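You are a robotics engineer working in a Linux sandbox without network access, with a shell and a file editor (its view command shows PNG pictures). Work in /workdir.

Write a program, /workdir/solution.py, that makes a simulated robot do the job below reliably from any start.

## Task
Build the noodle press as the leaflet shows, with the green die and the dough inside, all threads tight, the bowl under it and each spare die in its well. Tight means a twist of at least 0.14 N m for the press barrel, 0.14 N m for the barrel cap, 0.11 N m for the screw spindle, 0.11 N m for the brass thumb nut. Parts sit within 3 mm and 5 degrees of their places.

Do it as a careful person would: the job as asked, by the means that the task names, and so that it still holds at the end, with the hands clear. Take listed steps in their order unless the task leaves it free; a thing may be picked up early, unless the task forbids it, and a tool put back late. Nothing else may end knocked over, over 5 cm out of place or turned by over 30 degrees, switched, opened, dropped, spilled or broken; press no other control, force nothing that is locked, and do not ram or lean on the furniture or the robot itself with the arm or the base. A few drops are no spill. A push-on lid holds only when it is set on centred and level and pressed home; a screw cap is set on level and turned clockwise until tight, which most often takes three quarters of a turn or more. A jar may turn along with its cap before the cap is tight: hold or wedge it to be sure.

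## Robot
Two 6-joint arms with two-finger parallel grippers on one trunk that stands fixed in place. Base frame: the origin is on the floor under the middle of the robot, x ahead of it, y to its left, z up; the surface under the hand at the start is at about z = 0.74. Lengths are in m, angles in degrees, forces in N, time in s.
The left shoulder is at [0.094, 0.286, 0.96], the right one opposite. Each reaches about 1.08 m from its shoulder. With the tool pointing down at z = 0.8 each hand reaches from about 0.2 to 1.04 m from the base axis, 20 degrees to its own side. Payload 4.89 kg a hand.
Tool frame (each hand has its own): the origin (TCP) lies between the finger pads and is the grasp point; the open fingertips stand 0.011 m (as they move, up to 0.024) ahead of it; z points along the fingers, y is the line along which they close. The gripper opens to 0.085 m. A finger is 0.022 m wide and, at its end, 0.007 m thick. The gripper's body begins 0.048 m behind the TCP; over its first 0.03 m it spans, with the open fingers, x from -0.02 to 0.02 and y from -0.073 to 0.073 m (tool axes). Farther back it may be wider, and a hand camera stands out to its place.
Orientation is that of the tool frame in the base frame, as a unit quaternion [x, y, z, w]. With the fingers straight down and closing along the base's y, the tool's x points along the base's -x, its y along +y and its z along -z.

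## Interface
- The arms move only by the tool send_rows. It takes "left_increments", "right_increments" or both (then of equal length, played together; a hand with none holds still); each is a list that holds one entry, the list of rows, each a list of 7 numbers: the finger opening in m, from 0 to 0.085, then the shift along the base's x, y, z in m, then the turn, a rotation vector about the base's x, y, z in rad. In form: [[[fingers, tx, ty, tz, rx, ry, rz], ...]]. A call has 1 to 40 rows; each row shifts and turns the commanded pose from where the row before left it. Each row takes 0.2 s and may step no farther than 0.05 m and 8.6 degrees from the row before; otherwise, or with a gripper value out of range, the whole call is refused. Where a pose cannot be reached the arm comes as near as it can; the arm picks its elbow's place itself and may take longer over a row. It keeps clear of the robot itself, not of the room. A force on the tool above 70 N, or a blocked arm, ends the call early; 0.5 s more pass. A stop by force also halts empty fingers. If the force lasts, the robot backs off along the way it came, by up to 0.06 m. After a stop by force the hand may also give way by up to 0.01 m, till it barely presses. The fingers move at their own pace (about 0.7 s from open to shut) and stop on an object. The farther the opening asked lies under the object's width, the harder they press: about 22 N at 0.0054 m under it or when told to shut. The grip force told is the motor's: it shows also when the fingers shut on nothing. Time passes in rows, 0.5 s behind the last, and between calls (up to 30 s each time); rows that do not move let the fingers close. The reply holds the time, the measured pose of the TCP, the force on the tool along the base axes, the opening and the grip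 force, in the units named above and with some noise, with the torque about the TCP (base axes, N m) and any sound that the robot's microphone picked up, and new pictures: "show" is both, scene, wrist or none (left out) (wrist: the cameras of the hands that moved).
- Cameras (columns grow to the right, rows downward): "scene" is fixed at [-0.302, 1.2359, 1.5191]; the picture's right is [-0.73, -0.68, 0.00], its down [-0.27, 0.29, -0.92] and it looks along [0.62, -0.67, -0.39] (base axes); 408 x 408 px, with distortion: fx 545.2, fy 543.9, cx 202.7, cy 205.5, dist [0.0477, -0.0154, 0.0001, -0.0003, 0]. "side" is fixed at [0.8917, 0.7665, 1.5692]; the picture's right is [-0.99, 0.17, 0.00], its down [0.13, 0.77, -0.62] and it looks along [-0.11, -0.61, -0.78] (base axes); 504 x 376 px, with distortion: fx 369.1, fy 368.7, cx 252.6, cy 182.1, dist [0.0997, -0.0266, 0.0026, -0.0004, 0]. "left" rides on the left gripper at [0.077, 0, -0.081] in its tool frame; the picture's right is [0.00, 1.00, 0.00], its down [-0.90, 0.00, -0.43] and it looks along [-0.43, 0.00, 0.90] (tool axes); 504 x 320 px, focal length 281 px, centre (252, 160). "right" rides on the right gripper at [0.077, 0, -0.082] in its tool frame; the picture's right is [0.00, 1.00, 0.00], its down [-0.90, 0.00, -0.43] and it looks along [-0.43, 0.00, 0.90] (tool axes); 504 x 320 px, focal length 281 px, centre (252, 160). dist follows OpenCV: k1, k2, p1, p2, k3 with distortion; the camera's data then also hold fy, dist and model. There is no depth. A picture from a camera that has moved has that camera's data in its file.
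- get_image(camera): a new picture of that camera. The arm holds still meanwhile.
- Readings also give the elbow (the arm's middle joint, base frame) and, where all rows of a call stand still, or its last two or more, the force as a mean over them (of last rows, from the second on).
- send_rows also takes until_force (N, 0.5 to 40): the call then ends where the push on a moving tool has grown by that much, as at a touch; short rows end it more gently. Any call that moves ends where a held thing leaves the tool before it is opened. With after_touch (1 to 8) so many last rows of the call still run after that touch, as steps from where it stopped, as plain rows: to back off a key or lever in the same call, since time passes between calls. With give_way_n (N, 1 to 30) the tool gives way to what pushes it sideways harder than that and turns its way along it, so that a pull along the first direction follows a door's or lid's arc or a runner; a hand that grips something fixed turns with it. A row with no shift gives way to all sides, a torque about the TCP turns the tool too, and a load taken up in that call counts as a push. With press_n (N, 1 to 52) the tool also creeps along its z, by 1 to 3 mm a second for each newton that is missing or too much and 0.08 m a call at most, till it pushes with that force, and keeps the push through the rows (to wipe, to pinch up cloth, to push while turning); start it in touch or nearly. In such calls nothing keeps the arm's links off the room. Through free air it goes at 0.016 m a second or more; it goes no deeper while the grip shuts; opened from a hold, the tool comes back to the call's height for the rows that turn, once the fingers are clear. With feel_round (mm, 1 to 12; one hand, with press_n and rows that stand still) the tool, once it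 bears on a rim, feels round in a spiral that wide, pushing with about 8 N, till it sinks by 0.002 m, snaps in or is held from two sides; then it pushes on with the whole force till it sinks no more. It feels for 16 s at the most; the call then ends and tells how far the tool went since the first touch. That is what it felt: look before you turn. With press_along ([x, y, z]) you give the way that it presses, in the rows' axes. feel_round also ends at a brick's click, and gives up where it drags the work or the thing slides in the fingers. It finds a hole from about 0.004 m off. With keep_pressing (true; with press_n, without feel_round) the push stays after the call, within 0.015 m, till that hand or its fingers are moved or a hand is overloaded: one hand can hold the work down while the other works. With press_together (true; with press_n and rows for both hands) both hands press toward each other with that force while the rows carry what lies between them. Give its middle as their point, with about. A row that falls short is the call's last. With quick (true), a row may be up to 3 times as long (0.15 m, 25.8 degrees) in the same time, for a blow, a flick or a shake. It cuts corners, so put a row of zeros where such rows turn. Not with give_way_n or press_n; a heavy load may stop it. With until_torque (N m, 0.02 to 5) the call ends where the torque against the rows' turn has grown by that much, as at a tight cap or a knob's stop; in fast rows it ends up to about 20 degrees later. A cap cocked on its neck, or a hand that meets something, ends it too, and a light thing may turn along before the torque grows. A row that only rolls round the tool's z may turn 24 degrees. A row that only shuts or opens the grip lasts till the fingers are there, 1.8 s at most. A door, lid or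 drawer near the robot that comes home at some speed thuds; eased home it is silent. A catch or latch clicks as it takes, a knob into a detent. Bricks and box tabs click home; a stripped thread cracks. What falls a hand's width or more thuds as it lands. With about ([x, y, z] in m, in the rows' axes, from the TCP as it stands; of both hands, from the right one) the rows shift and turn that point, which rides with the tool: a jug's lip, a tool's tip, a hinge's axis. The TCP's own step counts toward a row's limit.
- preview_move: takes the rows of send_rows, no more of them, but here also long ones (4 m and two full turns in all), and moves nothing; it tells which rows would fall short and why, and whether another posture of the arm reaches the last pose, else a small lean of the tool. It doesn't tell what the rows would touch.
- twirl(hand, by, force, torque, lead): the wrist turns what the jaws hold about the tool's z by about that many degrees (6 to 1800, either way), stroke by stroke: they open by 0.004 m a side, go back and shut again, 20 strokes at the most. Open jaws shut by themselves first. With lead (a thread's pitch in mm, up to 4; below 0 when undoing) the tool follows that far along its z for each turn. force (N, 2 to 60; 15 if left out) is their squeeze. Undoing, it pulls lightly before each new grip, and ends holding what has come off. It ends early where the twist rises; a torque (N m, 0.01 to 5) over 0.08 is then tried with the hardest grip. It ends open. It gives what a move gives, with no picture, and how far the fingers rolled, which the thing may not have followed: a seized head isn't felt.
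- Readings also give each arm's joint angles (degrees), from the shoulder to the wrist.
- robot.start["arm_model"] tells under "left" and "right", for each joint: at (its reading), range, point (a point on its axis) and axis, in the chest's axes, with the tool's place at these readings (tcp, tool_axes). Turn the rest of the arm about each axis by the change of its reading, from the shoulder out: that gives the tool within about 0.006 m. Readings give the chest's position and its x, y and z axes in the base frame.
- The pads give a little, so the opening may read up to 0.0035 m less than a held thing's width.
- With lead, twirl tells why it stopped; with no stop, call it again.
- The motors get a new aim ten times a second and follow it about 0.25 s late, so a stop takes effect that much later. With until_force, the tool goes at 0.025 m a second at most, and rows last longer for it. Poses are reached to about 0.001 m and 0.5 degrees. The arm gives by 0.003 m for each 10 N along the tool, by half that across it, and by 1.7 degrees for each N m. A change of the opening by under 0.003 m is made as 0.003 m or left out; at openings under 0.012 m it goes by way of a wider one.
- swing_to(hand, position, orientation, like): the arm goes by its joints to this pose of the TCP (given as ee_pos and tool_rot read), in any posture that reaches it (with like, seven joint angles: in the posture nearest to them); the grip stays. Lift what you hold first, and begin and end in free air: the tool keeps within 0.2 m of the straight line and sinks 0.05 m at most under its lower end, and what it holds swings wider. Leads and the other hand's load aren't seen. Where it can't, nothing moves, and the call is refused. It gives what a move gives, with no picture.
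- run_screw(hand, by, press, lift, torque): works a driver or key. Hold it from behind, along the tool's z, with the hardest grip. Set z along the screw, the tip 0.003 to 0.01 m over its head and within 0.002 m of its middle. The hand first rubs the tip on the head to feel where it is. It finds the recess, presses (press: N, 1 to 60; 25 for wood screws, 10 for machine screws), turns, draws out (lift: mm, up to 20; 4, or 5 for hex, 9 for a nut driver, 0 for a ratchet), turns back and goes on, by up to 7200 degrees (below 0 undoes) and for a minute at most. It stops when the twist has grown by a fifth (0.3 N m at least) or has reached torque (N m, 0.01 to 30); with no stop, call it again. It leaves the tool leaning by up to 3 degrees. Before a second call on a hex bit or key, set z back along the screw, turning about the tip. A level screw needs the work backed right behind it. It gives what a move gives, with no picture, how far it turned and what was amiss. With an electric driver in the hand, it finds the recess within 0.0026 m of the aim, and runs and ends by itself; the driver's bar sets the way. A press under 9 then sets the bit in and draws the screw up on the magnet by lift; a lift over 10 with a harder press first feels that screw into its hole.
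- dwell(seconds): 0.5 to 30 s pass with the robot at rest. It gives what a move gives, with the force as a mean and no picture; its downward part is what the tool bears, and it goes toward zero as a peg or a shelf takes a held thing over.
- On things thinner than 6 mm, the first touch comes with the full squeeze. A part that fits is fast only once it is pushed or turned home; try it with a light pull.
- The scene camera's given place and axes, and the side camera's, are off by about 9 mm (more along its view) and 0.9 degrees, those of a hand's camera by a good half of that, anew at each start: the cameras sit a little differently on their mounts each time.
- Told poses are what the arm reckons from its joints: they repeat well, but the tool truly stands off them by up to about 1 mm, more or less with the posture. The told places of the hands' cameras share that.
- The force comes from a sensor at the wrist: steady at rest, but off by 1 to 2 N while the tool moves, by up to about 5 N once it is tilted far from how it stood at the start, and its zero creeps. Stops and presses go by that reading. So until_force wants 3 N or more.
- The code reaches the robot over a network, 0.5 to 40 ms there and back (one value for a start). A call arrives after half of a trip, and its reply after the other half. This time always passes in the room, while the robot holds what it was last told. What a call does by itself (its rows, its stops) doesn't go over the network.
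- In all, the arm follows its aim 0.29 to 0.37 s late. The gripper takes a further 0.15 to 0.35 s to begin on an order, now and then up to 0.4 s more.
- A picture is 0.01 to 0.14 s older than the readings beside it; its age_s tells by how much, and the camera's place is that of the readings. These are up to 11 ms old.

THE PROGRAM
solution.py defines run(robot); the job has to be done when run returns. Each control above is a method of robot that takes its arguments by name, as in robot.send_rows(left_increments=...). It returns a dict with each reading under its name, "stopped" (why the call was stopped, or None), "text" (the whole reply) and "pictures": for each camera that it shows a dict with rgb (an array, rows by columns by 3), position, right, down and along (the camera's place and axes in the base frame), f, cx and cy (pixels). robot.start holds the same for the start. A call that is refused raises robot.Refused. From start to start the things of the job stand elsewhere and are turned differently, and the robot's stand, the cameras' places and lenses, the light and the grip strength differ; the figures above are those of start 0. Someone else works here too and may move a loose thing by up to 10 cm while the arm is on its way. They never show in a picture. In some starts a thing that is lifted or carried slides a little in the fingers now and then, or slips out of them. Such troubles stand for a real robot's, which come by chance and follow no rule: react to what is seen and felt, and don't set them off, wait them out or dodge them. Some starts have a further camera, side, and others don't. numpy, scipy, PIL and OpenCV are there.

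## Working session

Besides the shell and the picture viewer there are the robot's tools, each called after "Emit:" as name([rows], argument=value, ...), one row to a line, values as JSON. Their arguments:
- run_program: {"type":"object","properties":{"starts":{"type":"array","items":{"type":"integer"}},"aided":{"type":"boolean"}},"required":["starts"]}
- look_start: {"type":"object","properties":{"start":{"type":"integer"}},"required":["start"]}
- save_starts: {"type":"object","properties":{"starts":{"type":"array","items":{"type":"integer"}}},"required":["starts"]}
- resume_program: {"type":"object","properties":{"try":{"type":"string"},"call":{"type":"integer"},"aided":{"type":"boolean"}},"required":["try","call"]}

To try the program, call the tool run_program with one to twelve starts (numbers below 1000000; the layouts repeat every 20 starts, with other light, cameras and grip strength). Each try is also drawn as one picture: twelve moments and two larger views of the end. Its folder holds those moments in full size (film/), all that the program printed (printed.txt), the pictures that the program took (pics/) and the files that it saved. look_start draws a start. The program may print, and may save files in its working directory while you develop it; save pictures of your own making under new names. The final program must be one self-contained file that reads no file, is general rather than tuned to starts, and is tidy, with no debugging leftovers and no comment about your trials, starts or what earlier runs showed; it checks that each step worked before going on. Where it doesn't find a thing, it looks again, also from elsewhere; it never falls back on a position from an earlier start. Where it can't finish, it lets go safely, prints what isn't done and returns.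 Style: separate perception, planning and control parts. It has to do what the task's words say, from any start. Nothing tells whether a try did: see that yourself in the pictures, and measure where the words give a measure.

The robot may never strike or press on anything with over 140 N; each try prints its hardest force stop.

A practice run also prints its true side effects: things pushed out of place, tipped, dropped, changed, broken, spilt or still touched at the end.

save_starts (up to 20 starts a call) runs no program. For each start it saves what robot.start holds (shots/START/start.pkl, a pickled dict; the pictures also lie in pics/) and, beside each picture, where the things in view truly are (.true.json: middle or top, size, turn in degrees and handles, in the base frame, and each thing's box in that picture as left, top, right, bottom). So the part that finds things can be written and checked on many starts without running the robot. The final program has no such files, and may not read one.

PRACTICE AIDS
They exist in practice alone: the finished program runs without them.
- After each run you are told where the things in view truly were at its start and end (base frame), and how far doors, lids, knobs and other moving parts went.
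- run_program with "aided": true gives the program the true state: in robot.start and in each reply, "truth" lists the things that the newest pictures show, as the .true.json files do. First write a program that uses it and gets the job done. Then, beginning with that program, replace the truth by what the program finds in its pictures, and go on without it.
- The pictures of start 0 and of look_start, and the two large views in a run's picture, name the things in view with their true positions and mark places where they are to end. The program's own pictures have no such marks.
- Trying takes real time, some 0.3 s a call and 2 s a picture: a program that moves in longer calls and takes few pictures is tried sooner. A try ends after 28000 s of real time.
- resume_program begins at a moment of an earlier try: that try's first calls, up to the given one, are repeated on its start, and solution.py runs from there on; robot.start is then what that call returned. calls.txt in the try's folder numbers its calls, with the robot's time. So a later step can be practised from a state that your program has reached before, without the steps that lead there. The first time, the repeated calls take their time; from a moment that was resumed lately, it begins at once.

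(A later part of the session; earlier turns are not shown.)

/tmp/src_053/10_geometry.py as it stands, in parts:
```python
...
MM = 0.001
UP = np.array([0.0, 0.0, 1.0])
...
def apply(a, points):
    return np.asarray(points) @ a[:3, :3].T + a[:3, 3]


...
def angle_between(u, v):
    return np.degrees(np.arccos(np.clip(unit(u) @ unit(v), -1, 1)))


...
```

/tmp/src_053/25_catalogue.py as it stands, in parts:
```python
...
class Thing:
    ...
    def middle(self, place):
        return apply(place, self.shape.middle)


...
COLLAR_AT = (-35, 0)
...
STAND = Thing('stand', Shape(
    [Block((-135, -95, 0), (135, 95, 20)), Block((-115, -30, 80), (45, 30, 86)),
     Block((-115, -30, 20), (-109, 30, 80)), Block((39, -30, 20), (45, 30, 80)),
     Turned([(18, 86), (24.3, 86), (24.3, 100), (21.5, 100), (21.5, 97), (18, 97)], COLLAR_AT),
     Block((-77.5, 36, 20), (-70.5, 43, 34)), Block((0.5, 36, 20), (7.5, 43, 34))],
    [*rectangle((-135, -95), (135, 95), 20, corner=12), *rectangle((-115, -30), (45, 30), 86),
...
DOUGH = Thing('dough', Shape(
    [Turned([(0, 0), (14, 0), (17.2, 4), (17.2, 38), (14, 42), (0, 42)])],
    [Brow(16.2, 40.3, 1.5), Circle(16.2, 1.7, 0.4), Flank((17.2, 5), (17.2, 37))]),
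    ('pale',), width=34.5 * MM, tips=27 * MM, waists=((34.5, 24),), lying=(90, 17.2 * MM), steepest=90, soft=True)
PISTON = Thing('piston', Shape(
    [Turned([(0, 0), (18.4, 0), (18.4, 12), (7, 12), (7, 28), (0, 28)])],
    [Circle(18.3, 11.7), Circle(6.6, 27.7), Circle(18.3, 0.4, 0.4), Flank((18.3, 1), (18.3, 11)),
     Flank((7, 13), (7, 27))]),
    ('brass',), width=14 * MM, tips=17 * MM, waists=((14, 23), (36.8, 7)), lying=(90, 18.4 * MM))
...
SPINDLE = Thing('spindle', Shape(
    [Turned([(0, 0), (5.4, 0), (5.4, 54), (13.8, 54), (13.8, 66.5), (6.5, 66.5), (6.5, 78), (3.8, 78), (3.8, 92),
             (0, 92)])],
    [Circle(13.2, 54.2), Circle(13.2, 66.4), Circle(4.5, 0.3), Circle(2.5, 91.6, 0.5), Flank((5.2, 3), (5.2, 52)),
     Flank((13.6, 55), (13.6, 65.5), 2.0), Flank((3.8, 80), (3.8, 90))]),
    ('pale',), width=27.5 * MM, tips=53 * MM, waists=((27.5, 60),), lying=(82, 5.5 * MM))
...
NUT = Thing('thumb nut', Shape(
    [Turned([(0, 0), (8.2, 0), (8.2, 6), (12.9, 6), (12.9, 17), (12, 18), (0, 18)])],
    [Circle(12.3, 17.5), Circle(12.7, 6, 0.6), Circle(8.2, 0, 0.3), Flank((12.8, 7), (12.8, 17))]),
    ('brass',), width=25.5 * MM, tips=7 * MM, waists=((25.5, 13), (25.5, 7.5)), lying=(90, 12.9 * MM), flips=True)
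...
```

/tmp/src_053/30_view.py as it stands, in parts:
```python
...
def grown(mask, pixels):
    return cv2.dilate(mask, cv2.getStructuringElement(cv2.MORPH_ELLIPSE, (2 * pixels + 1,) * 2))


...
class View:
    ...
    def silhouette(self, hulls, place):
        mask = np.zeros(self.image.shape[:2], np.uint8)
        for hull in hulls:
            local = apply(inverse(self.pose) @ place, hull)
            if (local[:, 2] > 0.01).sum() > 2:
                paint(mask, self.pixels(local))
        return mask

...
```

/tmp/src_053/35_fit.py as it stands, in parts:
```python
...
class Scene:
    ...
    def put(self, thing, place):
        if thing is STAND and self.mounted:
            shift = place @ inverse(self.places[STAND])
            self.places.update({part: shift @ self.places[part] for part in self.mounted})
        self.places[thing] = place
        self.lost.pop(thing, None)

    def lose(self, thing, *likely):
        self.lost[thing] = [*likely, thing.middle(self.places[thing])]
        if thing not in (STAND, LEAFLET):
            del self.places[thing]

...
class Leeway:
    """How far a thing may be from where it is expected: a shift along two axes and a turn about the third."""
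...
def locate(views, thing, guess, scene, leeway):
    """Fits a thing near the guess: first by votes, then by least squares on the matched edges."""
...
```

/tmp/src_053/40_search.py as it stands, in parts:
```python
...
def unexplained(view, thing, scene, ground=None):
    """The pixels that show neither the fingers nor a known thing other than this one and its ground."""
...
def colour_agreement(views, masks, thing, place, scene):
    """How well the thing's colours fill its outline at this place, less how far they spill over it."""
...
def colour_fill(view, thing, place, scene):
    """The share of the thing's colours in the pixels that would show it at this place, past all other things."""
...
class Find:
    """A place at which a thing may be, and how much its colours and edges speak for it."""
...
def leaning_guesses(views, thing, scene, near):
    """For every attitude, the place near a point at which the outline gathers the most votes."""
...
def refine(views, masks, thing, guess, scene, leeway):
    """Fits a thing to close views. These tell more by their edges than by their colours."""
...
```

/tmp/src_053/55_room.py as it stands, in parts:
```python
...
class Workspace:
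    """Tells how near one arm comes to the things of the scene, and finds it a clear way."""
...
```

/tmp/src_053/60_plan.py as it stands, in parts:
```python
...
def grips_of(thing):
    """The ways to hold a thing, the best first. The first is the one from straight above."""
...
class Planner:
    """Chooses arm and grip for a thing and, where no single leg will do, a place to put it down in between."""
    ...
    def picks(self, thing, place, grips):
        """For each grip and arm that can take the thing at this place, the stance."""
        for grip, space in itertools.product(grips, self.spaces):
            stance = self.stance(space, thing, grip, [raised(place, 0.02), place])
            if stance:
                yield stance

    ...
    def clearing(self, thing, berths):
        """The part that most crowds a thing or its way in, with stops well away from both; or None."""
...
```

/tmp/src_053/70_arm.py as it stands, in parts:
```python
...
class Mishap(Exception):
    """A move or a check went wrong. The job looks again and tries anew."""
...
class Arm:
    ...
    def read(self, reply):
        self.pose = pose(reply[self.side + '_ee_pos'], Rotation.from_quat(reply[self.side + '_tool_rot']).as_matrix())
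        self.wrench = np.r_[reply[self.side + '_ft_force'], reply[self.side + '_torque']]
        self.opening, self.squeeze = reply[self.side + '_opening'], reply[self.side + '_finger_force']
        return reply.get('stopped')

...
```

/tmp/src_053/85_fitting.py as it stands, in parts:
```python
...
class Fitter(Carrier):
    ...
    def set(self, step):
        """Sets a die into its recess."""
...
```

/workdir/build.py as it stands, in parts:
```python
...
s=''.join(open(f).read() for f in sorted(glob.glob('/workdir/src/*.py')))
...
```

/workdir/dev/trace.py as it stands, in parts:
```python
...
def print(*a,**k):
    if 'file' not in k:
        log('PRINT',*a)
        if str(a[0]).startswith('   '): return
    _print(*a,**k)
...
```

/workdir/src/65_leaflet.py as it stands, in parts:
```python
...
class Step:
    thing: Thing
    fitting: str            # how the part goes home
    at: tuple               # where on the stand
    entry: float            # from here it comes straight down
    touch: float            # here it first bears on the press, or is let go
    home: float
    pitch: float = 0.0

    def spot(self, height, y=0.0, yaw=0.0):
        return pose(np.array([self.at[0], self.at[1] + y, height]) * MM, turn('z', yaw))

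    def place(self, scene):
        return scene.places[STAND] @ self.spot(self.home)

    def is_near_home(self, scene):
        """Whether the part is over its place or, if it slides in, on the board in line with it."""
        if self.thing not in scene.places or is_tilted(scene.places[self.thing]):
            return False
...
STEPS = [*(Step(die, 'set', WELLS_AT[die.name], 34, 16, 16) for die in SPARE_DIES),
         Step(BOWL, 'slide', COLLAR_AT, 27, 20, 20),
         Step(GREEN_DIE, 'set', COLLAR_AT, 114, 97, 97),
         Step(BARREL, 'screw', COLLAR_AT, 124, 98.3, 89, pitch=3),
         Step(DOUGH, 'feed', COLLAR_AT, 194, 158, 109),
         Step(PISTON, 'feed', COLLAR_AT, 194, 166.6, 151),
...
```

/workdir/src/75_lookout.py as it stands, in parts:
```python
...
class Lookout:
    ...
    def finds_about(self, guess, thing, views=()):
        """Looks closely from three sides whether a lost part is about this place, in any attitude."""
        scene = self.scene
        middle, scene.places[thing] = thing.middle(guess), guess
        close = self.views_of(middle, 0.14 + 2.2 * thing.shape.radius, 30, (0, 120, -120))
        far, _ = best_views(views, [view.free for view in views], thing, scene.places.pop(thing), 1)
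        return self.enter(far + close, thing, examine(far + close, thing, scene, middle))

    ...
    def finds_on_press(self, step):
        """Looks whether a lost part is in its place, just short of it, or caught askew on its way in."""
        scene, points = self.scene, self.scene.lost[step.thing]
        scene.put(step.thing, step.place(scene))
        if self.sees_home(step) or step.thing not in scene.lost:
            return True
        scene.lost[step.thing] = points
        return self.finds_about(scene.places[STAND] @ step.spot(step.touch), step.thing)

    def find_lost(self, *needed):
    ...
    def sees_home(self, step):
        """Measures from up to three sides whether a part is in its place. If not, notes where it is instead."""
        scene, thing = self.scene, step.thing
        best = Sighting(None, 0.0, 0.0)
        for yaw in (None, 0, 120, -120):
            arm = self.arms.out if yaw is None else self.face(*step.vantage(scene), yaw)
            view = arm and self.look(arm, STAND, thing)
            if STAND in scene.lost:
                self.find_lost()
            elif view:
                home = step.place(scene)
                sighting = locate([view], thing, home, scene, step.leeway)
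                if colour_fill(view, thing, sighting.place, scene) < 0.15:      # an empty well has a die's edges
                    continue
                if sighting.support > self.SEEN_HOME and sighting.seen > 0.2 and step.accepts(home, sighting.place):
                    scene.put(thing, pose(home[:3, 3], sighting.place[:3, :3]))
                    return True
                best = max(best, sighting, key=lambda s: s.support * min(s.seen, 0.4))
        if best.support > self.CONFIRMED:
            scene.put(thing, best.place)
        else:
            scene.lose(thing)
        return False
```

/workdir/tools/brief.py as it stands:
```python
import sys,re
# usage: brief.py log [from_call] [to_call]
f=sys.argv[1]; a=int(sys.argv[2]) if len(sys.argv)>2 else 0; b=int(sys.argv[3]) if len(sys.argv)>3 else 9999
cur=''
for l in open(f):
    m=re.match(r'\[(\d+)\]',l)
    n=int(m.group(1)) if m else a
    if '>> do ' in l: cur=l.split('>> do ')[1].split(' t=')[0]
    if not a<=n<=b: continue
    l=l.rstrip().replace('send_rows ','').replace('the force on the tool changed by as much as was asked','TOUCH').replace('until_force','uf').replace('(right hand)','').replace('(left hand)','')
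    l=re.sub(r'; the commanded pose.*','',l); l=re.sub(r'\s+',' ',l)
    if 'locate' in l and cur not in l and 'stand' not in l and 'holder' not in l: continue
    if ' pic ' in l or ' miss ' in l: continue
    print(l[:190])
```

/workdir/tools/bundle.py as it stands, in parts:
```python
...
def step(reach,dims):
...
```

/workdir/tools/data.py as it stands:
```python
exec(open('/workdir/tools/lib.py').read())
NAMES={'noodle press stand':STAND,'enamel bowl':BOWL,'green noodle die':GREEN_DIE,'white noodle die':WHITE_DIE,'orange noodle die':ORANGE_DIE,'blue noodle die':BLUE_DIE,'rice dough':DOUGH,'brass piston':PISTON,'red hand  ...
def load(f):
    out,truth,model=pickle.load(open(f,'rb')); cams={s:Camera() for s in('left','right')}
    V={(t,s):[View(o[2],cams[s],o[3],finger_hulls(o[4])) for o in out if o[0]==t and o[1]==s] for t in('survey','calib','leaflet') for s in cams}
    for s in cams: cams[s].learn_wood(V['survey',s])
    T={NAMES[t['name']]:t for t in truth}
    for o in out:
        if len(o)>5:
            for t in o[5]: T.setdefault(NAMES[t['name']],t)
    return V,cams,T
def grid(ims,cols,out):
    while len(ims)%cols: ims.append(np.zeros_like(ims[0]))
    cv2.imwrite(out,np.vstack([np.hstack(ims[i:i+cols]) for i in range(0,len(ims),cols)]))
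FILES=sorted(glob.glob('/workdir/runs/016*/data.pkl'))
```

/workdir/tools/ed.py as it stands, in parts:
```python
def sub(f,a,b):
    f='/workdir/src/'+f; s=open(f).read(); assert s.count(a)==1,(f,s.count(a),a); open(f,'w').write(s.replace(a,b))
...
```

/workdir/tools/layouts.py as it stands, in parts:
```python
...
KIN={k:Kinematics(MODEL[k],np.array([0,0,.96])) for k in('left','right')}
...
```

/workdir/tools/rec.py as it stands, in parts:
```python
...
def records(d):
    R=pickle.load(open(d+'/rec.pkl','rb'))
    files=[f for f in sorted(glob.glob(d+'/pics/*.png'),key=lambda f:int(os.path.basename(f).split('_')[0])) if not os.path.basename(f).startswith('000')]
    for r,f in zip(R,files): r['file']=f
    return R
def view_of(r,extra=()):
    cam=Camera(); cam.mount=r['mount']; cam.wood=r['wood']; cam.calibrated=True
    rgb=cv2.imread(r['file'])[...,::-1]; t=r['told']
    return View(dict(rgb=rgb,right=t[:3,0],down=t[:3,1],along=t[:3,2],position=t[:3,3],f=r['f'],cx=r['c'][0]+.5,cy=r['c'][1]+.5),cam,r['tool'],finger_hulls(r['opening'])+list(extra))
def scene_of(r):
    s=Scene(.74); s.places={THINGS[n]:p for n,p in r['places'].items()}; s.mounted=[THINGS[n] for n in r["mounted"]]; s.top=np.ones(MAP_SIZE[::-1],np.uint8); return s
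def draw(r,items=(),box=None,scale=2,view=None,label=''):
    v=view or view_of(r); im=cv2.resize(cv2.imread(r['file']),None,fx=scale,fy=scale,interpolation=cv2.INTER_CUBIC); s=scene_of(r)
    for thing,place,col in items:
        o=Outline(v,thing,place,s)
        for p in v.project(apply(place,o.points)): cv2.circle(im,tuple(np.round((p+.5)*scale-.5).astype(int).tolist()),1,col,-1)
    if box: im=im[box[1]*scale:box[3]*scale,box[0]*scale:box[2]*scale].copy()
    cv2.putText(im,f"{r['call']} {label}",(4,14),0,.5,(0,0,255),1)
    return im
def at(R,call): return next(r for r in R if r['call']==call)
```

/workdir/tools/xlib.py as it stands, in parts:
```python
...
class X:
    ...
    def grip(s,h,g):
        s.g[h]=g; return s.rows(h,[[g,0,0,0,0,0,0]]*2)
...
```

```bash
cd /workdir; python3 tools/brief.py runs/054_start246/log.txt | grep -A48 "INJECT green" | cut -c1-170
```

```text
[229] INJECT green die [3.7 5.5 4.1]
[229] PRINT Trouble: the green die left the fingers
[229] >> recover t=415
[230] left {} 5 [726.3 24.9 146.8] F [-0.2 -1.1 0.9] open 53.6 0.0
[230] >> do green die t=417
[230] >> find green die t=417
[230] >> sees_home green die t=417
[231] locate stand sup 0.71 seen 0.56 moved [-0. 0.1 -0. ] 0.0° err[-0. 1.5 -0. ] tilt 0/0
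[231] locate green die sup 0.45 seen 0.96 moved [4.2 3.6 0. ] 0.0° err[ 1.7 1.1 -2. ] tilt 0/17
[232] left {} 6 [725.4 18.6 193.8] F [ 0.1 -1.2 0. ] open 53.6 0.1
[233] locate stand sup 0.73 seen 0.63 moved [0.1 0.3 0. ] 0.1° err[0.1 1.8 0. ] tilt 0/0
[233] locate green die sup 0.65 seen 0.96 moved [3.3 3.9 0. ] 0.0° err[ 0.9 1.7 -2. ] tilt 0/17
[234] left {} 20 [722.1 23.2 193.4] F [-0.3 -1.2 0.7] open 53.6 0.0
[235] locate stand sup 0.75 seen 0.37 moved [-0.1 -0.5 0. ] 0.1° err[-0. 1.3 0. ] tilt 0/0
[235] locate green die sup 0.62 seen 0.98 moved [2.7 5. 0. ] 0.0° err[ 0.3 2.3 -2. ] tilt 0/17
[236] left {} 35 [719.5 17. 193.8] F [ 0.4 -1.1 0.2] open 53.6 0.1
[237] locate stand sup 0.76 seen 0.59 moved [0.1 0.5 0. ] 0.0° err[0.1 1.9 0. ] tilt 0/0
[237] locate green die sup 0.69 seen 0.97 moved [3.6 4.8 0. ] 0.0° err[ 1.3 2.7 -2. ] tilt 0/17
[238] left {} 18 [726.7 24.9 185.1] F [-0.7 -0.7 0.7] open 53.6 0.0
[239] locate stand sup 0.75 seen 0.57 moved [-0.1 -0.3 -0. ] 0.0° err[-0. 1.6 0. ] tilt 0/0
[239] locate green die sup 0.60 seen 0.96 moved [-0.5 -1. 0. ] 0.0° err[ 0.8 1.7 -1.9] tilt 0/17
[239] >> take green die t=433
[240] left {} 5 [725.8 23.6 155.2] F [-0.2 -1.3 1.6] open 53.6 0.1
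[241] left {'uf': 5.0} 10 [726. 23.7 125.3] F [ 0.4 -0.6 1.6] open 53.6 0.0
[242] left {} 5 [726.6 25.6 134.8] F [-3.2 5.7 18.4] open 21.1 34.9
[243] left {} 5 [725.8 24. 140.5] F [ 0.6 -0.9 0.7] open 53.6 0.1
[244] left {} 8 [725.6 23.9 185.4] F [-0.7 -0.9 0.3] open 53.6 0.1
[244] PRINT Trouble: the fingers missed the green die
[244] >> recover t=441
[244] >> do green die t=441
[244] >> find stand t=441
[245] left {} 19 [737.1 16. 253.6] F [-1.3 -1.2 0.5] open 53.6 0.1
[246] search stand score 0.72 [723. -15. 740.] err[ 0. 2. -0.] tilt 0/0
[246] >> find green die t=446
[246] >> sees_home green die t=446
[247] locate stand sup 0.76 seen 0.72 moved [-0. -0. -0.] 0.0° err[-0. 2. -0.] tilt 0/0
[247] locate green die sup 0.69 seen 0.98 moved [ 2. 1.8 -0. ] 0.0° err[ 1.5 2.8 -5. ] tilt 0/61
[248] left {} 18 [726.2 18.7 193.8] F [ 0.9 -1.3 1.5] open 53.6 0.1
[249] locate stand sup 0.75 seen 0.63 moved [-0.1 0. 0. ] 0.0° err[-0.1 2. 0. ] tilt 0/0
[249] locate green die sup 0.55 seen 0.97 moved [-5.4 -0.3 0. ] 0.0° err[-6. 0.7 -5. ] tilt 0/61
[250] left {} 20 [722. 23.6 192.9] F [-0.8 -0.6 0.3] open 53.6 0.0
[251] locate stand sup 0.73 seen 0.37 moved [ 0.2 -0.6 0. ] 0.0° err[0.2 1.4 0. ] tilt 0/0
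[251] locate green die sup 0.54 seen 0.93 moved [ 0.9 -0.1 0. ] 0.0° err[ 0.6 0.3 -5. ] tilt 0/61
[251] >> sees_home green die t=454
[252] locate stand sup 0.74 seen 0.37 moved [-0. -0. 0.] 0.0° err[0.2 1.4 0.1] tilt 0/0
[252] locate green die sup 0.53 seen 0.96 moved [ 4.2 -1.7 -0. ] 0.0° err[ 3.9 -1.3 -5. ] tilt 0/61
[253] left {} 20 [725.4 17.9 194.2] F [ 0.6 -0.7 0.1] open 53.6 0.0
[254] locate stand sup 0.76 seen 0.63 moved [-0.2 0.4 0. ] 0.0° err[-0. 1.8 0.1] tilt 0/0
[254] locate green die sup 0.59 seen 0.96 moved [-5. 0.2 0. ] 0.0° err[-5.5 1. -4.9] tilt 0/61
```

```bash
cd /workdir; python3 tools/brief.py runs/054_start241/log.txt | grep -A400 "INJECT spindle" | grep -v "^\[[0-9]*\] \(left\|right\) " | cut -c1-170 | head -60; cat tools/plan.py | head -40
```

```text
[364] INJECT spindle [-6.2 1.1 7.6]
[364] PRINT Trouble: the spindle left the fingers
[364] >> recover t=776
[365] >> do spindle t=777
[365] >> find spindle t=777
[365] >> sees_home spindle t=777
[366] locate stand sup 0.73 seen 0.28 moved [ 0. -0.1 0. ] 0.0° err[-0.2 0.2 -0.3] tilt 0/0
[366] locate spindle sup 0.25 seen 0.89 moved [-0.3 -0.2 -5.2] 0.0° err[ -7.1 422. 208.5] tilt 0/82
[368] locate stand sup 0.78 seen 0.44 moved [-0. -0.3 -0. ] 0.1° err[-0.2 -0.1 -0.3] tilt 0/0
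[368] locate spindle sup 0.30 seen 0.95 moved [ -0.8 1. -12.1] 0.0° err[ -7.7 422.8 201.6] tilt 0/82
[370] locate stand sup 0.76 seen 0.44 moved [-0. 0.4 -0. ] 0.1° err[-0.3 0.3 -0.3] tilt 0/0
[370] locate spindle sup 0.24 seen 0.97 moved [ 1.1 -1.2 -7. ] 0.0° err[ -5.8 421.1 206.8] tilt 0/82
[372] locate stand sup 0.76 seen 0.40 moved [-0.1 -0.2 0. ] 0.0° err[-0.4 0.1 -0.3] tilt 0/0
[372] locate spindle sup 0.28 seen 0.97 moved [ -1.1 1.1 -10.2] 0.0° err[ -8.1 423.2 203.6] tilt 0/82
[372] >> finds_about spindle t=788
[378] examine spindle score 0.04 [ 650.2 121.4 1010.9] err[-24.5 410.3 233. ] tilt 123/82
[380] search spindle score 0.00
[380] search spindle score 0.00
[382] search spindle score 0.00
[382] search spindle score 0.00
[384] search spindle score 0.12 [ 646.3 -305.6 745. ] err[-34.7 21.4 38. ] tilt 0/82
[384] search spindle score 0.00
[386] search spindle score 0.12 [ 646.3 -305.6 745. ] err[-34.7 21.4 38. ] tilt 0/82
[386] search spindle score 0.00
[411] search spindle score 0.60 [ 723.2 -343. 745.5] err[-0.5 -0. -1.1] tilt 82/82
[411] search spindle score 0.00
[411] >> finds_about spindle t=855
[417] examine spindle score 0.62 [ 723.2 -343.2 745.5] err[-0.2 0.3 -1.1] tilt 82/82
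[417] >> make_room spindle t=882
[417] PRINT Trouble: there is no way to bring the spindle to its place
[417] >> recover t=1002
[417] >> do spindle t=1002
[417] >> find stand t=1002
[419] search stand score 0.71 [674.8 60.7 739.8] err[-0.2 0.7 -0.2] tilt 0/0
[419] >> make_room spindle t=1020
[419] PRINT Trouble: there is no way to bring the spindle to its place
[419] >> recover t=1130
[419] >> do spindle t=1130
[419] >> make_room spindle t=1131
[419] PRINT Trouble: there is no way to bring the spindle to its place
[419] >> recover t=1246
[419] >> do spindle t=1246
[419] >> make_room spindle t=1247
[419] PRINT Trouble: there is no way to bring the spindle to its place
[419] >> recover t=1358
[419] >> do spindle t=1358
[419] >> find stand t=1358
[421] search stand score 0.70 [674.6 60.8 739.7] err[-0.4 0.8 -0.3] tilt 0/0
[421] >> make_room spindle t=1374
[421] PRINT Trouble: there is no way to bring the spindle to its place
[421] >> recover t=1507
[421] >> do spindle t=1507
[421] >> make_room spindle t=1508
[421] PRINT Trouble: there is no way to bring the spindle to its place
[421] >> recover t=1627
[421] >> do spindle t=1627
[421] >> make_room spindle t=1628
[421] PRINT Trouble: there is no way to bring the spindle to its place
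[421] >> recover t=1748
[421] >> do spindle t=1748
exec(open('/workdir/tools/layouts.py').read())
def chain(P,scene,thing,berths):
    out=[]
    for _ in range(6):
        leg=P.next_leg(thing,berths); who=thing
        if leg is None:
            c=P.clearing(thing,berths)
            leg=c and c[1] and P.next_leg(*c)
            if not leg: out.append('NOWAY'); return out
            who=c[0]; out.append(f'CLEAR {who.name}')
        t=leg.pick.tool(scene.places[who]); out.append(f'{leg.pick.space.side[0]}{angle_between(t[:3,2],-UP):.0f}')
        sp=leg.pick.space; g=leg.pick.grip; park=pose([.35,.55*sp.sign,1.04],tool_axes(0)); way=leg.berth.poses(scene)
        if sp.route(park,sp.hover(t,g.ajar),g.ajar) is None: out.append('NOROUTE-IN')
        ld=Load(who,inverse(g.tool),scene.places[who],None); st=P.stance(sp,who,g,way)
        if sp.route(raised(t,.02),st.tool(way[0]),g.width,ld) is None: out.append('NOROUTE-CARRY')
        scene.places[who]=way[-1]
        if sp.route(sp.hover(st.tool(way[-1]),g.ajar),park,g.ajar) is None: out.append('NOROUTE-OUT')
        if leg.berth in berths: return out
    return out+['LONG']
if __name__=='__main__':
  for i in map(int,sys.argv[1:]):
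    scene,T=layout(i); scene.top=np.zeros(MAP_SIZE[::-1],np.uint8); paint(scene.top,(np.array([[.3,-.6],[.3,.6],[1.1,.6],[1.1,-.6]])-MAP_CORNER)/MAP_CELL)
    P=Planner(scene,[Workspace(s,KIN[s],scene) for s in KIN]); res=[]; t0=time.time()
    for step in STEPS:
        if step.thing not in scene.places: res.append('?'); continue
        b=P.nearer_stand()
        if b: res.append(f'DRAG{(b.way[-1]-scene.places[STAND])[:2,3]*1e3}'); scene.put(STAND,b.way[-1])
        r=chain(P,scene,step.thing,step.berths)
        if step.thing is BOWL:
            r.append(f"y{(inverse(step.place(scene))@scene.places[BOWL])[1,3]*1e3:.0f}"); p=P.bowl_push(P.spaces); r.append('push' if p else 'NOPUSH')
        res.append(step.thing.name[:3]+':'+','.join(r)); scene.places[step.thing]=step.place(scene); scene.mounted.append(step.thing)
    print(i,' '.join(res),f'{time.time()-t0:.0f}s',flush=True)
```

```bash
cd /workdir; python3 - <<'E'
exec(open('/workdir/tools/ed.py').read())
sub('75_lookout.py','''        """Looks whether a lost part is in its place, just short of it, or caught askew on its way in."""
        scene, points = self.scene, self.scene.lost[step.thing]
        scene.put(step.thing, step.place(scene))
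        if self.sees_home(step) or step.thing not in scene.lost:
            return True
        scene.lost[step.thing] = points
        return self.finds_about(scene.places[STAND] @ step.spot(step.touch), step.thing)
''','''        """Looks whether a lost part is caught askew on its way in, is in its place, or is just short of it."""
        scene, points = self.scene, self.scene.lost[step.thing]
        if self.finds_about(scene.places[STAND] @ step.spot(step.touch), step.thing):
            return True
        scene.put(step.thing, step.place(scene))
        if self.sees_home(step) or step.thing not in scene.lost:
            return True
        scene.lost[step.thing] = points
        return False
''')
sub('75_lookout.py','''                if colour_fill(view, thing, sighting.place, scene) < 0.15:      # an empty well has a die's edges
''','''                if colour_fill(view, thing, sighting.place, scene) < step.fill:     # an empty place has edges, too
''')
sub('65_leaflet.py','''    pitch: float = 0.0

''','''    pitch: float = 0.0
    fill: float = 0.15      # the least share of its outline that the part's colours fill when it is home

''')
sub('65_leaflet.py','''Step(DOUGH, 'feed', COLLAR_AT, 194, 158, 109),''','''Step(DOUGH, 'feed', COLLAR_AT, 194, 158, 109, fill=0.92),''')
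E
python3 build.py; cat tools/lib.py | head; cat tools/layouts.py | head -20; cat > /tmp/t3.py <<'E'
exec(open('/workdir/tools/layouts.py').read())
exec(open('/workdir/tools/rec.py').read().split('\n',1)[1])
R=records('/workdir/runs/054_start241'); r=at(R,421); s=scene_of(r); s.top=next(x['top'] for x in R if x['top'] is not None)
P=Planner(s,[Workspace(k,KIN[k],s) for k in KIN])
for th in (SPINDLE,NUT):
    p=list(P.picks(th,s.places[th],grips_of(th))); print(th.name,s.places[th][:3,3],s.places[th][:3,2],len(p),[(x.space.side,round(x.grip.cost,2)) for x in p[:8]])
print({t.name:p[:3,3] for t,p in s.places.items()})
c=P.clearing(SPINDLE,STEPS[9].berths); print(c and (c[0].name,len(c[1])))
E
python3 /tmp/t3.py; python3 tools/pics.py runs/054_start241 413 415 417
```

```text
import glob,pickle,sys,time,json
for _f in sorted(glob.glob('/workdir/src/*.py')): exec(compile(open(_f).read(),_f,'exec'))
np.set_printoptions(precision=3,suppress=True,linewidth=200)
exec(open('/workdir/tools/data.py').read())
def layout(i):
    T={}
    for f in glob.glob(f'/workdir/shots/{i}/pics/*.true.json'):
        d=json.load(open(f)); d=d if isinstance(d,list) else d.get('things',d)
        for t in d: T.setdefault(NAMES[t['name']],t)
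    scene=Scene(.74)
    for th,t in T.items():
        c=np.array(t['centre'])
        if th is LEAFLET: P=pose([*c[:2],.74],turn('z',t['yaw']))@pose([0,-.0965,0])
        elif th in(BARREL,SPINDLE):
            R=turn('z',t['yaw'])@turn('y',t['tilt']); P=pose(c-R[:,2]*th.height/2,R)
        else: P=pose([*c[:2],.74],turn('z',t['yaw']))
        scene.places[th]=P
    return scene,T
MODEL=pickle.load(open('/workdir/shots/10/start.pkl','rb'))['arm_model']
KIN={k:Kinematics(MODEL[k],np.array([0,0,.96])) for k in('left','right')}
if __name__=='__main__' and len(sys.argv)>1 and sys.argv[1]=='show':
    for i in range(20):
        sc,T=layout(i); c=sc.on_stand(COLLAR_AT,0)[:3,3]; f=sc.on_stand((-35,-108),0)[:3,3]
spindle [ 0.723 -0.343  0.745] [-0.923  0.359  0.139] 0 []
thumb nut [ 0.674 -0.328  0.74 ] [0. 0. 1.] 0 []
{'stand': array([0.675, 0.061, 0.74 ]), 'leaflet': array([ 0.831, -0.254,  0.74 ]), 'bowl': array([0.674, 0.096, 0.76 ]), 'wheel': array([ 0.489, -0.371,  0.74 ]), 'saucer': array([0.67 , 0.351, 0.74 ]), 'barrel': array([0.674, 0.096, 0.829]), 'orange die': array([ 0.677, -0.037,  0.756]), 'white die': array([ 0.617, -0.038,  0.756]), 'piston': array([0.674, 0.096, 0.891]), 'thumb nut': array([ 0.674, -0.328,  0.74 ]), 'spindle holder': array([ 0.535, -0.19 ,  0.74 ]), 'blue die': array([ 0.737, -0.036,  0.756]), 'green die': array([0.674, 0.096, 0.837]), 'dough': array([0.674, 0.096, 0.849]), 'cap': array([0.674, 0.096, 0.909]), 'spindle': array([ 0.723, -0.343,  0.745])}
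('thumb nut', 22)
```

View /workdir/view/a.png

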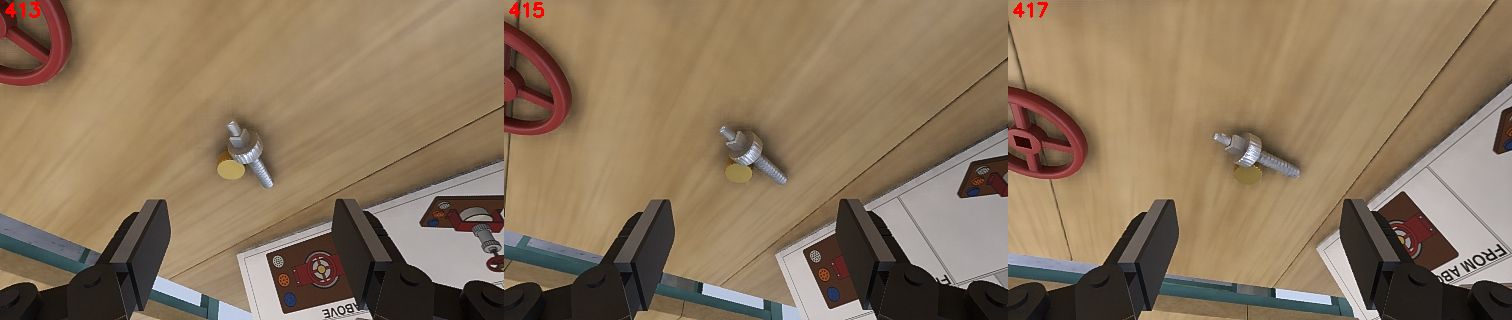

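```bash
cd /workdir; python3 - <<'E'
exec(open('/workdir/tools/ed.py').read())
sub('80_fitter.py','''        if not leg:
            raise Mishap(f'there is no way to bring the {thing.name} to its place')
''','''        if not leg:
            self.scene.lose(other or thing)     # it may not be where it was last seen
            raise Mishap(f'there is no way to bring the {thing.name} to its place')
''')
E
sed -i 's/^P=Planner/s.places[NUT][:2,3]=[.676,-.3468]; P=Planner/' /tmp/t3.py; python3 /tmp/t3.py | head -2; python3 tools/brief.py runs/054_start248/log.txt | grep -A900 "INJECT piston" | grep -v "^\[[0-9]*\] \(left\|right\) \|search piston score 0.0\|locate stand\|search stand" | cut -c1-150 | head -90
```

```text
spindle [ 0.723 -0.343  0.745] [-0.923  0.359  0.139] 0 []
thumb nut [ 0.676 -0.347  0.74 ] [0. 0. 1.] 6 [('right', 2.0), ('right', 2.0), ('right', 2.17), ('right', 2.32), ('right', 2.32), ('right', 2.54)]
[302] INJECT piston [ 3.1 -4.4 0.3]
[302] PRINT Trouble: the piston left the fingers
[302] >> recover t=588
[303] >> do piston t=589
[303] >> find piston t=589
[303] >> sees_home piston t=589
[304] locate piston sup 0.26 seen 0.56 moved [ 1.1 -1.2 12.8] 0.0° err[ 5.6 -5.5 -4.3] tilt 0/62
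[306] locate piston sup 0.49 seen 1.00 moved [-1.6 1.4 18.9] 0.0° err[ 2.9 -2.4 1.9] tilt 0/62
[308] locate piston sup 0.49 seen 1.00 moved [-1.6 1.3 23.2] 0.0° err[ 2.7 -2.5 6.2] tilt 0/62
[310] locate piston sup 0.47 seen 1.00 moved [-1.4 1.1 23.9] 0.0° err[ 2.5 -3.2 6.8] tilt 0/62
[310] >> finds_about piston t=598
[316] examine piston score 0.33 [781.8 37.6 926.1] err[ 1. -4.2 -9. ] tilt 160/62
[374] >> sees_home piston t=683
[375] >> find stand t=684
[379] locate piston sup 0.50 seen 1.00 moved [-1.5 1.5 21. ] 0.0° err[ 2.9 -2.5 4. ] tilt 0/62
[381] locate piston sup 0.47 seen 1.00 moved [-1.6 1.5 21.3] 0.0° err[ 2.7 -2.3 4.3] tilt 0/62
[383] locate piston sup 0.37 seen 0.72 moved [ 1. -1.1 16. ] 0.0° err[ 5.2 -5.2 -1. ] tilt 0/62
[383] >> finds_about piston t=696
[389] examine piston score 0.00 [779.6 39.8 925.8] err[ 3.9 -7.3 -9.3] tilt 159/62
[389] PRINT Trouble: the piston is nowhere to be seen
[389] >> recover t=710
[389] >> do piston t=710
[389] >> find stand t=710
[391] >> find piston t=717
[391] >> sees_home piston t=717
[392] locate piston sup 0.47 seen 0.48 moved [ 0.8 -1.3 18.5] 0.0° err[ 4.9 -5.2 1.5] tilt 0/62
[394] locate piston sup 0.48 seen 1.00 moved [-1.7 1.4 20.8] 0.0° err[ 2.6 -2.5 3.8] tilt 0/62
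[396] locate piston sup 0.33 seen 0.71 moved [ 0.9 -1.3 15. ] 0.0° err[ 5.4 -5.3 -2. ] tilt 0/62
[398] locate piston sup 0.38 seen 0.72 moved [ 1. -1.3 14.6] 0.0° err[ 5.4 -5.5 -2.4] tilt 0/62
[398] >> finds_about piston t=726
[404] examine piston score 0.00 [779.1 39.6 925.5] err[ 4.5 -7.5 -9.4] tilt 158/62
[462] >> sees_home piston t=814
[463] >> find stand t=815
[467] locate piston sup 0.48 seen 1.00 moved [-1.5 1.3 21.2] 0.0° err[ 2.9 -2.6 4.2] tilt 0/62
[469] locate piston sup 0.47 seen 1.00 moved [-1.6 1.2 21.3] 0.0° err[ 2.6 -2.5 4.3] tilt 0/62
[471] locate piston sup 0.48 seen 1.00 moved [-1.6 1.6 22.2] 0.0° err[ 2.6 -2.5 5.2] tilt 0/62
[471] >> finds_about piston t=827
[477] examine piston score 0.00 [779. 39.8 925.9] err[ 4.2 -7.3 -9.1] tilt 158/62
[477] PRINT Trouble: the piston is nowhere to be seen
[477] >> recover t=843
[477] >> do piston t=843
[477] >> find stand t=843
[479] >> find piston t=850
[479] >> sees_home piston t=850
[480] locate piston sup 0.42 seen 0.52 moved [ 0.8 -1.3 17.3] 0.0° err[ 5. -5.5 0.3] tilt 0/62
[482] locate piston sup 0.49 seen 1.00 moved [-1.6 1.4 21.6] 0.0° err[ 2.9 -2.4 4.6] tilt 0/62
[484] locate piston sup 0.51 seen 1.00 moved [-1.8 1.3 22.7] 0.0° err[ 2.7 -2.5 5.7] tilt 0/62
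[486] locate piston sup 0.48 seen 1.00 moved [-1.7 1.4 23.1] 0.0° err[ 2.6 -2.8 6.1] tilt 0/62
[486] >> sees_home piston t=861
[487] locate piston sup 0.47 seen 1.00 moved [-1.7 1.5 23.9] 0.0° err[ 2.7 -2.7 6.9] tilt 0/62
[489] locate piston sup 0.51 seen 1.00 moved [-1.5 1.5 21.4] 0.0° err[ 2.7 -2.4 4.4] tilt 0/62
[491] locate piston sup 0.37 seen 0.70 moved [-1.3 1.1 16.5] 0.0° err[ 2.9 -2.6 -0.5] tilt 0/62
[493] locate piston sup 0.35 seen 0.72 moved [ 1. -1.2 14. ] 0.0° err[ 5.4 -5.6 -2.9] tilt 0/62
[495] locate piston sup 0.40 seen 0.85 moved [-1.1 -1.4 0. ] 0.0° err[ 1.6 -3.8 4.4] tilt 0/62
[495] >> find piston t=877
[495] >> sees_home piston t=877
[496] locate piston sup 0.35 seen 0.79 moved [ 0.7 0.3 16.2] 0.0° err[ 5.1 -3.7 -0.7] tilt 0/62
[498] locate piston sup 0.47 seen 1.00 moved [-1.5 1.5 20.4] 0.0° err[ 3.1 -2.4 3.4] tilt 0/62
[500] locate piston sup 0.44 seen 1.00 moved [-1.8 1.4 20.8] 0.0° err[ 2.8 -2.3 3.9] tilt 0/62
[502] locate piston sup 0.54 seen 1.00 moved [-1.7 1. 25.2] 0.0° err[ 2.7 -3.1 8.2] tilt 0/62
[504] locate piston sup 0.47 seen 0.93 moved [-2. -0.1 0. ] 0.0° err[ 0.7 -3.3 8.2] tilt 0/62
[504] >> find piston t=892
[504] >> sees_home piston t=892
[505] locate piston sup 0.40 seen 0.55 moved [ -1.1 0.8 -14. ] 0.0° err[ 3.5 -3.3 -30.9] tilt 0/62
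[507] locate piston sup 0.49 seen 1.00 moved [-1.6 1.4 21.3] 0.0° err[ 3. -2.3 4.4] tilt 0/62
[509] locate piston sup 0.34 seen 0.70 moved [-1.2 1.2 16.5] 0.0° err[ 3.3 -2.7 -0.4] tilt 0/62
[511] locate piston sup 0.50 seen 1.00 moved [-1.6 1.7 23.7] 0.0° err[ 2.6 -2.5 6.7] tilt 0/62
[513] locate piston sup 0.45 seen 0.91 moved [-1.8 -0.4 0. ] 0.0° err[ 0.8 -2.9 6.8] tilt 0/62
[513] >> find piston t=907
[513] >> sees_home piston t=907
[514] locate piston sup 0.41 seen 0.55 moved [ -1. 0.8 -13.7] 0.0° err[ 3.5 -3. -30.6] tilt 0/62
[516] locate piston sup 0.50 seen 1.00 moved [-1.5 1.3 20.3] 0.0° err[ 3.2 -2.2 3.4] tilt 0/62
[518] locate piston sup 0.35 seen 0.70 moved [-1.3 1.2 15.3] 0.0° err[ 3.2 -2.4 -1.6] tilt 0/62
[520] locate piston sup 0.51 seen 1.00 moved [ 1.2 -0.9 21.1] 0.0° err[ 5.5 -4.9 4.2] tilt 0/62
[522] locate piston sup 0.38 seen 0.85 moved [-3.2 1.9 0. ] 0.0° err[ 2.3 -3.1 4.2] tilt 0/62
[522] >> find piston t=921
[522] >> sees_home piston t=921
[523] locate piston sup 0.40 seen 0.55 moved [ -1.1 0.9 -14.3] 0.0° err[ 3.4 -3.1 -31.2] tilt 0/62
[525] locate piston sup 0.50 seen 1.00 moved [-1.6 1.5 20.2] 0.0° err[ 3. -2.4 3.4] tilt 0/62
[527] locate piston sup 0.46 seen 1.00 moved [-1.6 1.4 21.6] 0.0° err[ 3. -2.7 4.8] tilt 0/62
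[529] locate piston sup 0.49 seen 1.00 moved [-1.7 1.5 24.4] 0.0° err[ 2.7 -2.6 7.5] tilt 0/62
[531] locate piston sup 0.45 seen 0.89 moved [-0.3 -0.7 0. ] 0.0° err[ 2.7 -3. 3.4] tilt 0/62
[531] PRINT Trouble: the piston is not where it seems to be
[531] >> recover t=936
[531] >> do piston t=936
[531] >> find piston t=936
[531] >> sees_home piston t=936
[532] locate piston sup 0.41 seen 0.57 moved [ 1.1 0.9 12.5] 0.0° err[ 5.9 -3.3 -4.4] tilt 0/62
[534] locate piston sup 0.50 seen 1.00 moved [-1.6 1.3 21.8] 0.0° err[ 3.1 -2.5 4.9] tilt 0/62
[536] locate piston sup 0.35 seen 0.70 moved [-1.3 1.1 16.7] 0.0° err[ 3.2 -2.8 -0.2] tilt 0/62
```

```bash
cd /workdir; cat > /tmp/t4.py <<'E'
exec(open('/workdir/tools/rec.py').read())
R=records('/workdir/runs/054_start248'); ims=[]
for calls in ((312,314,316),(385,387,389)):
    rs=[at(R,c) for c in calls]; vs=[view_of(r) for r in rs]; s=scene_of(rs[-1]); s.places.pop(PISTON,None); step=STEPS[7]
    near=PISTON.middle(s.places[STAND]@step.spot(step.touch)); print('near',near,rs[-1]['truth']['brass piston' if 'brass piston' in rs[-1]['truth'] else 'piston'])
    gs=sorted(leaning_guesses(vs,PISTON,s,near),reverse=True)[:12]
    masks=[unexplained(v,PISTON,s,STAND) for v in vs]
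    for g in gs:
        f=refine(vs,masks,PISTON,g.place,s,Leeway(2*MM,5,lift=2*MM,tilt=8)); sg=locate(vs,PISTON,f.place,s,Leeway(.5*MM))
        print(round(g.score,1),round(angle_between(g.place[:3,2],UP)),'->',round(f.score,2),round(sg.support,2),round(sg.seen,2),round(colour_agreement(vs,masks,PISTON,f.place,s),2),round(angle_between(f.place[:3,2],UP)),apply(f.place,[0,0,.014]))
    for r,v in zip(rs,vs): ims.append(draw(r,[],box=(170,90,340,230),scale=3,view=v))
grid(ims,3,'/workdir/view/a.png')
E
python3 /tmp/t4.py
```

```text
near [0.78  0.038 0.921] {'name': 'brass piston', 'centre': [0.776, 0.042, 0.922], 'size': [0.037, 0.037, 0.028], 'yaw': -175.0, 'tilt': 62, 'foot_top_z': [0.893, 0.951]}
490.5 162 -> 0.0 0.61 0.67 -0.01 158 [0.781 0.034 0.913]
469.5 162 -> 0.0 0.62 0.63 0.0 158 [0.782 0.035 0.913]
466.3 162 -> 0.0 0.58 0.7 -0.0 158 [0.783 0.036 0.913]
464.8 162 -> 0.0 0.59 0.65 -0.0 159 [0.777 0.037 0.913]
460.8 162 -> 0.0 0.52 0.56 0.0 167 [0.779 0.039 0.912]
445.3 162 -> 0.0 0.57 0.67 0.0 164 [0.781 0.04  0.913]
438.6 180 -> 0.2 0.48 0.71 0.15 177 [0.777 0.041 0.91 ]
437.5 162 -> 0.33 0.58 0.65 0.33 160 [0.777 0.038 0.913]
428.6 144 -> 0.0 0.57 0.62 0.0 150 [0.782 0.033 0.912]
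421.5 144 -> 0.0 0.58 0.61 0.0 147 [0.78  0.032 0.912]
407.1 144 -> 0.0 0.57 0.6 0.0 149 [0.784 0.034 0.912]
406.8 144 -> 0.0 0.57 0.64 0.0 148 [0.778 0.033 0.912]
near [0.78  0.038 0.921] {'name': 'brass piston', 'centre': [0.776, 0.042, 0.922], 'size': [0.037, 0.037, 0.028], 'yaw': -175.0, 'tilt': 62, 'foot_top_z': [0.893, 0.951]}
468.7 162 -> 0.0 0.58 0.64 -0.03 159 [0.78  0.035 0.913]
468.1 162 -> 0.0 0.5 0.44 0.0 163 [0.778 0.037 0.911]
462.6 162 -> 0.0 0.52 0.54 0.0 166 [0.78  0.039 0.912]
455.6 162 -> 0.0 0.62 0.64 0.0 157 [0.783 0.036 0.913]
446.7 162 -> 0.0 0.63 0.58 0.0 156 [0.782 0.035 0.912]
438.7 162 -> 0.0 0.57 0.52 0.0 165 [0.781 0.04  0.913]
437.7 144 -> 0.0 0.57 0.63 0.0 147 [0.781 0.032 0.912]
436.7 180 -> 0.0 0.45 0.59 0.0 171 [0.78  0.039 0.911]
425.0 162 -> 0.0 0.57 0.65 -0.0 159 [0.777 0.038 0.913]
404.7 144 -> 0.0 0.57 0.59 0.0 146 [0.78  0.032 0.911]
403.1 144 -> 0.0 0.66 0.61 0.0 153 [0.783 0.035 0.911]
400.5 144 -> 0.0 0.49 0.49 0.0 149 [0.782 0.043 0.909]
```

View /workdir/view/a.png

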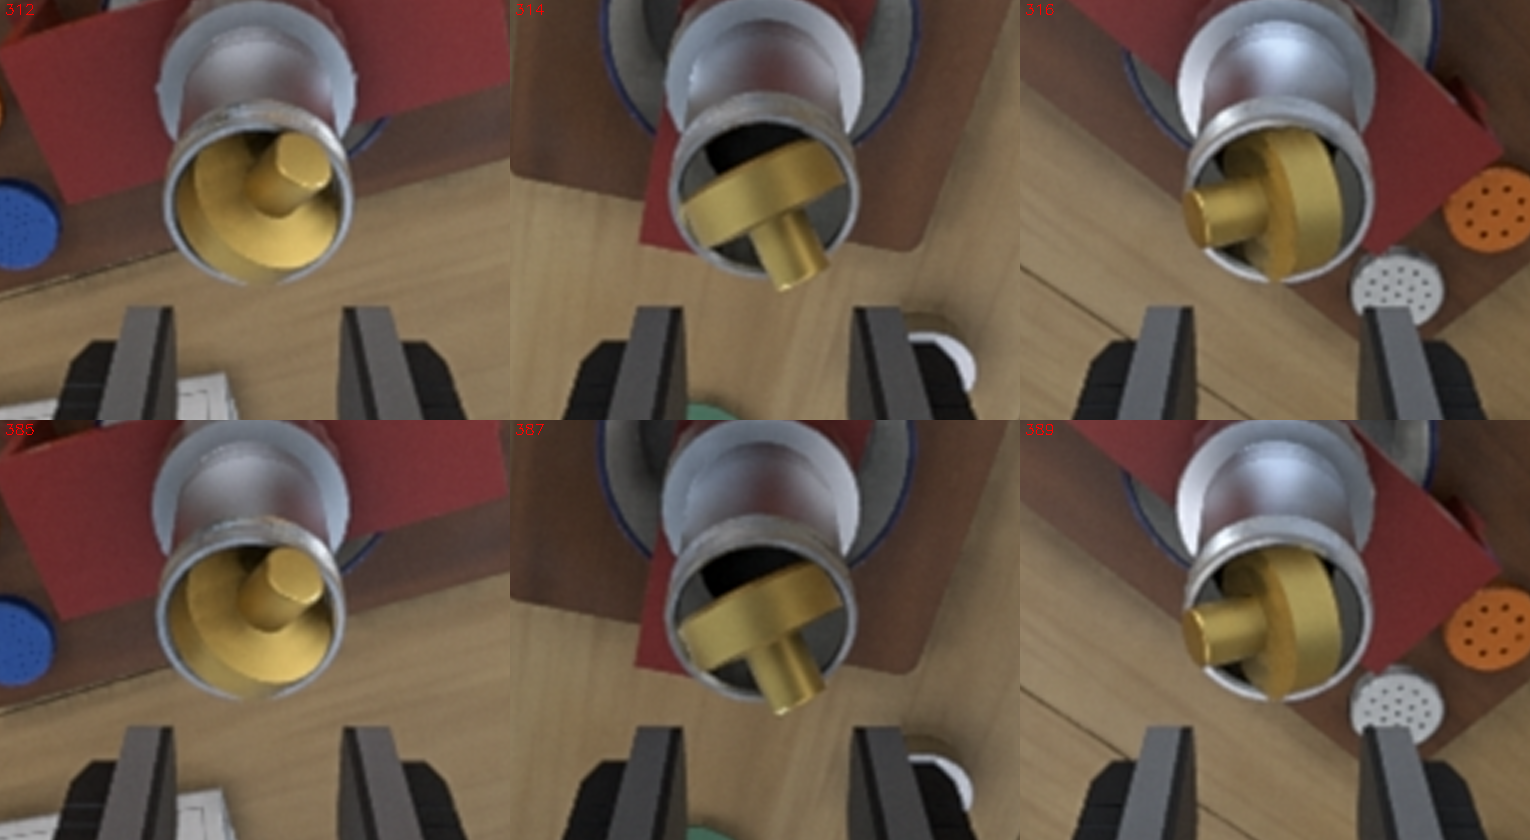

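```bash
cd /workdir; cat > /tmp/t4.py <<'E'
exec(open('/workdir/tools/rec.py').read())
R=records('/workdir/runs/054_start248'); ims=[]
def masks_of(vs,thing,s):
    out=[]
    for v in vs:
        m=np.zeros_like(v.free)
        for o,p in s.places.items():
            if o is not thing and set(o.colours)&set(thing.colours) and o is not STAND: m|=v.silhouette(o.shape.hulls,p)
        out.append(v.free&(1-grown(m,1)))
    return out
for calls in ((312,314,316),(385,387,389)):
    rs=[at(R,c) for c in calls]; vs=[view_of(r) for r in rs]; s=scene_of(rs[-1]); s.places.pop(PISTON,None); step=STEPS[7]
    near=PISTON.middle(s.places[STAND]@step.spot(step.touch))
    t=time.time(); gs=sorted(leaning_guesses(vs,PISTON,s,near),reverse=True); print(time.time()-t,len(gs))
    masks=masks_of(vs,PISTON,s)
    print([(i,round(g.score),round(angle_between(g.place[:3,2],UP))) for i,g in enumerate(gs[:60]) if 45<angle_between(g.place[:3,2],UP)<80])
    t=time.time(); g2=sorted((Find(g.score*colour_agreement(vs,masks,PISTON,g.place,s),g.place) for g in gs[:40]),reverse=True); print(time.time()-t)
    for g in g2[:8]:
        f=refine(vs,masks,PISTON,g.place,s,Leeway(2*MM,5,lift=2*MM,tilt=8)); sg=locate(vs,PISTON,f.place,s,Leeway(.5*MM))
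        print(round(g.score,1),round(angle_between(g.place[:3,2],UP)),'->',round(f.score,2),round(sg.support,2),round(sg.seen,2),round(colour_agreement(vs,masks,PISTON,f.place,s),2),round(angle_between(f.place[:3,2],UP)),apply(f.place,[0,0,.014]))
E
python3 /tmp/t4.py
```

```text
2.6055092811584473 135
[(19, 381, 54), (32, 341, 72), (35, 333, 54), (36, 331, 54), (43, 321, 54), (51, 312, 72), (54, 310, 54), (57, 307, 54)]
0.27061963081359863
361.0 162 -> 0.51 0.61 0.67 0.71 158 [0.781 0.034 0.913]
359.1 162 -> 0.54 0.59 0.65 0.76 159 [0.777 0.037 0.913]
348.9 162 -> 0.48 0.58 0.7 0.69 158 [0.783 0.036 0.913]
348.1 162 -> 0.46 0.52 0.56 0.75 167 [0.779 0.039 0.912]
332.1 162 -> 0.5 0.57 0.67 0.75 164 [0.781 0.04  0.913]
329.9 162 -> 0.51 0.58 0.65 0.77 160 [0.777 0.038 0.913]
329.5 180 -> 0.44 0.48 0.71 0.75 177 [0.777 0.041 0.91 ]
323.8 54 -> 0.64 0.69 0.88 0.87 62 [0.776 0.043 0.923]
2.5196924209594727 135
[(20, 367, 54), (33, 328, 54), (34, 327, 54), (35, 326, 54), (42, 318, 72), (43, 317, 72), (53, 307, 54), (55, 305, 54), (57, 305, 54)]
0.3744046688079834
358.7 162 -> 0.37 0.5 0.44 0.74 163 [0.778 0.037 0.911]
345.3 162 -> 0.47 0.52 0.54 0.74 166 [0.78  0.039 0.912]
334.9 162 -> 0.5 0.58 0.64 0.71 159 [0.78  0.035 0.913]
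334.0 162 -> 0.52 0.62 0.64 0.68 157 [0.783 0.036 0.913]
322.4 162 -> 0.48 0.57 0.52 0.73 165 [0.781 0.04  0.913]
321.3 180 -> 0.39 0.45 0.59 0.73 171 [0.78  0.039 0.911]
320.3 54 -> 0.67 0.71 0.89 0.88 62 [0.776 0.043 0.922]
316.5 162 -> 0.5 0.57 0.65 0.77 159 [0.777 0.038 0.913]
```

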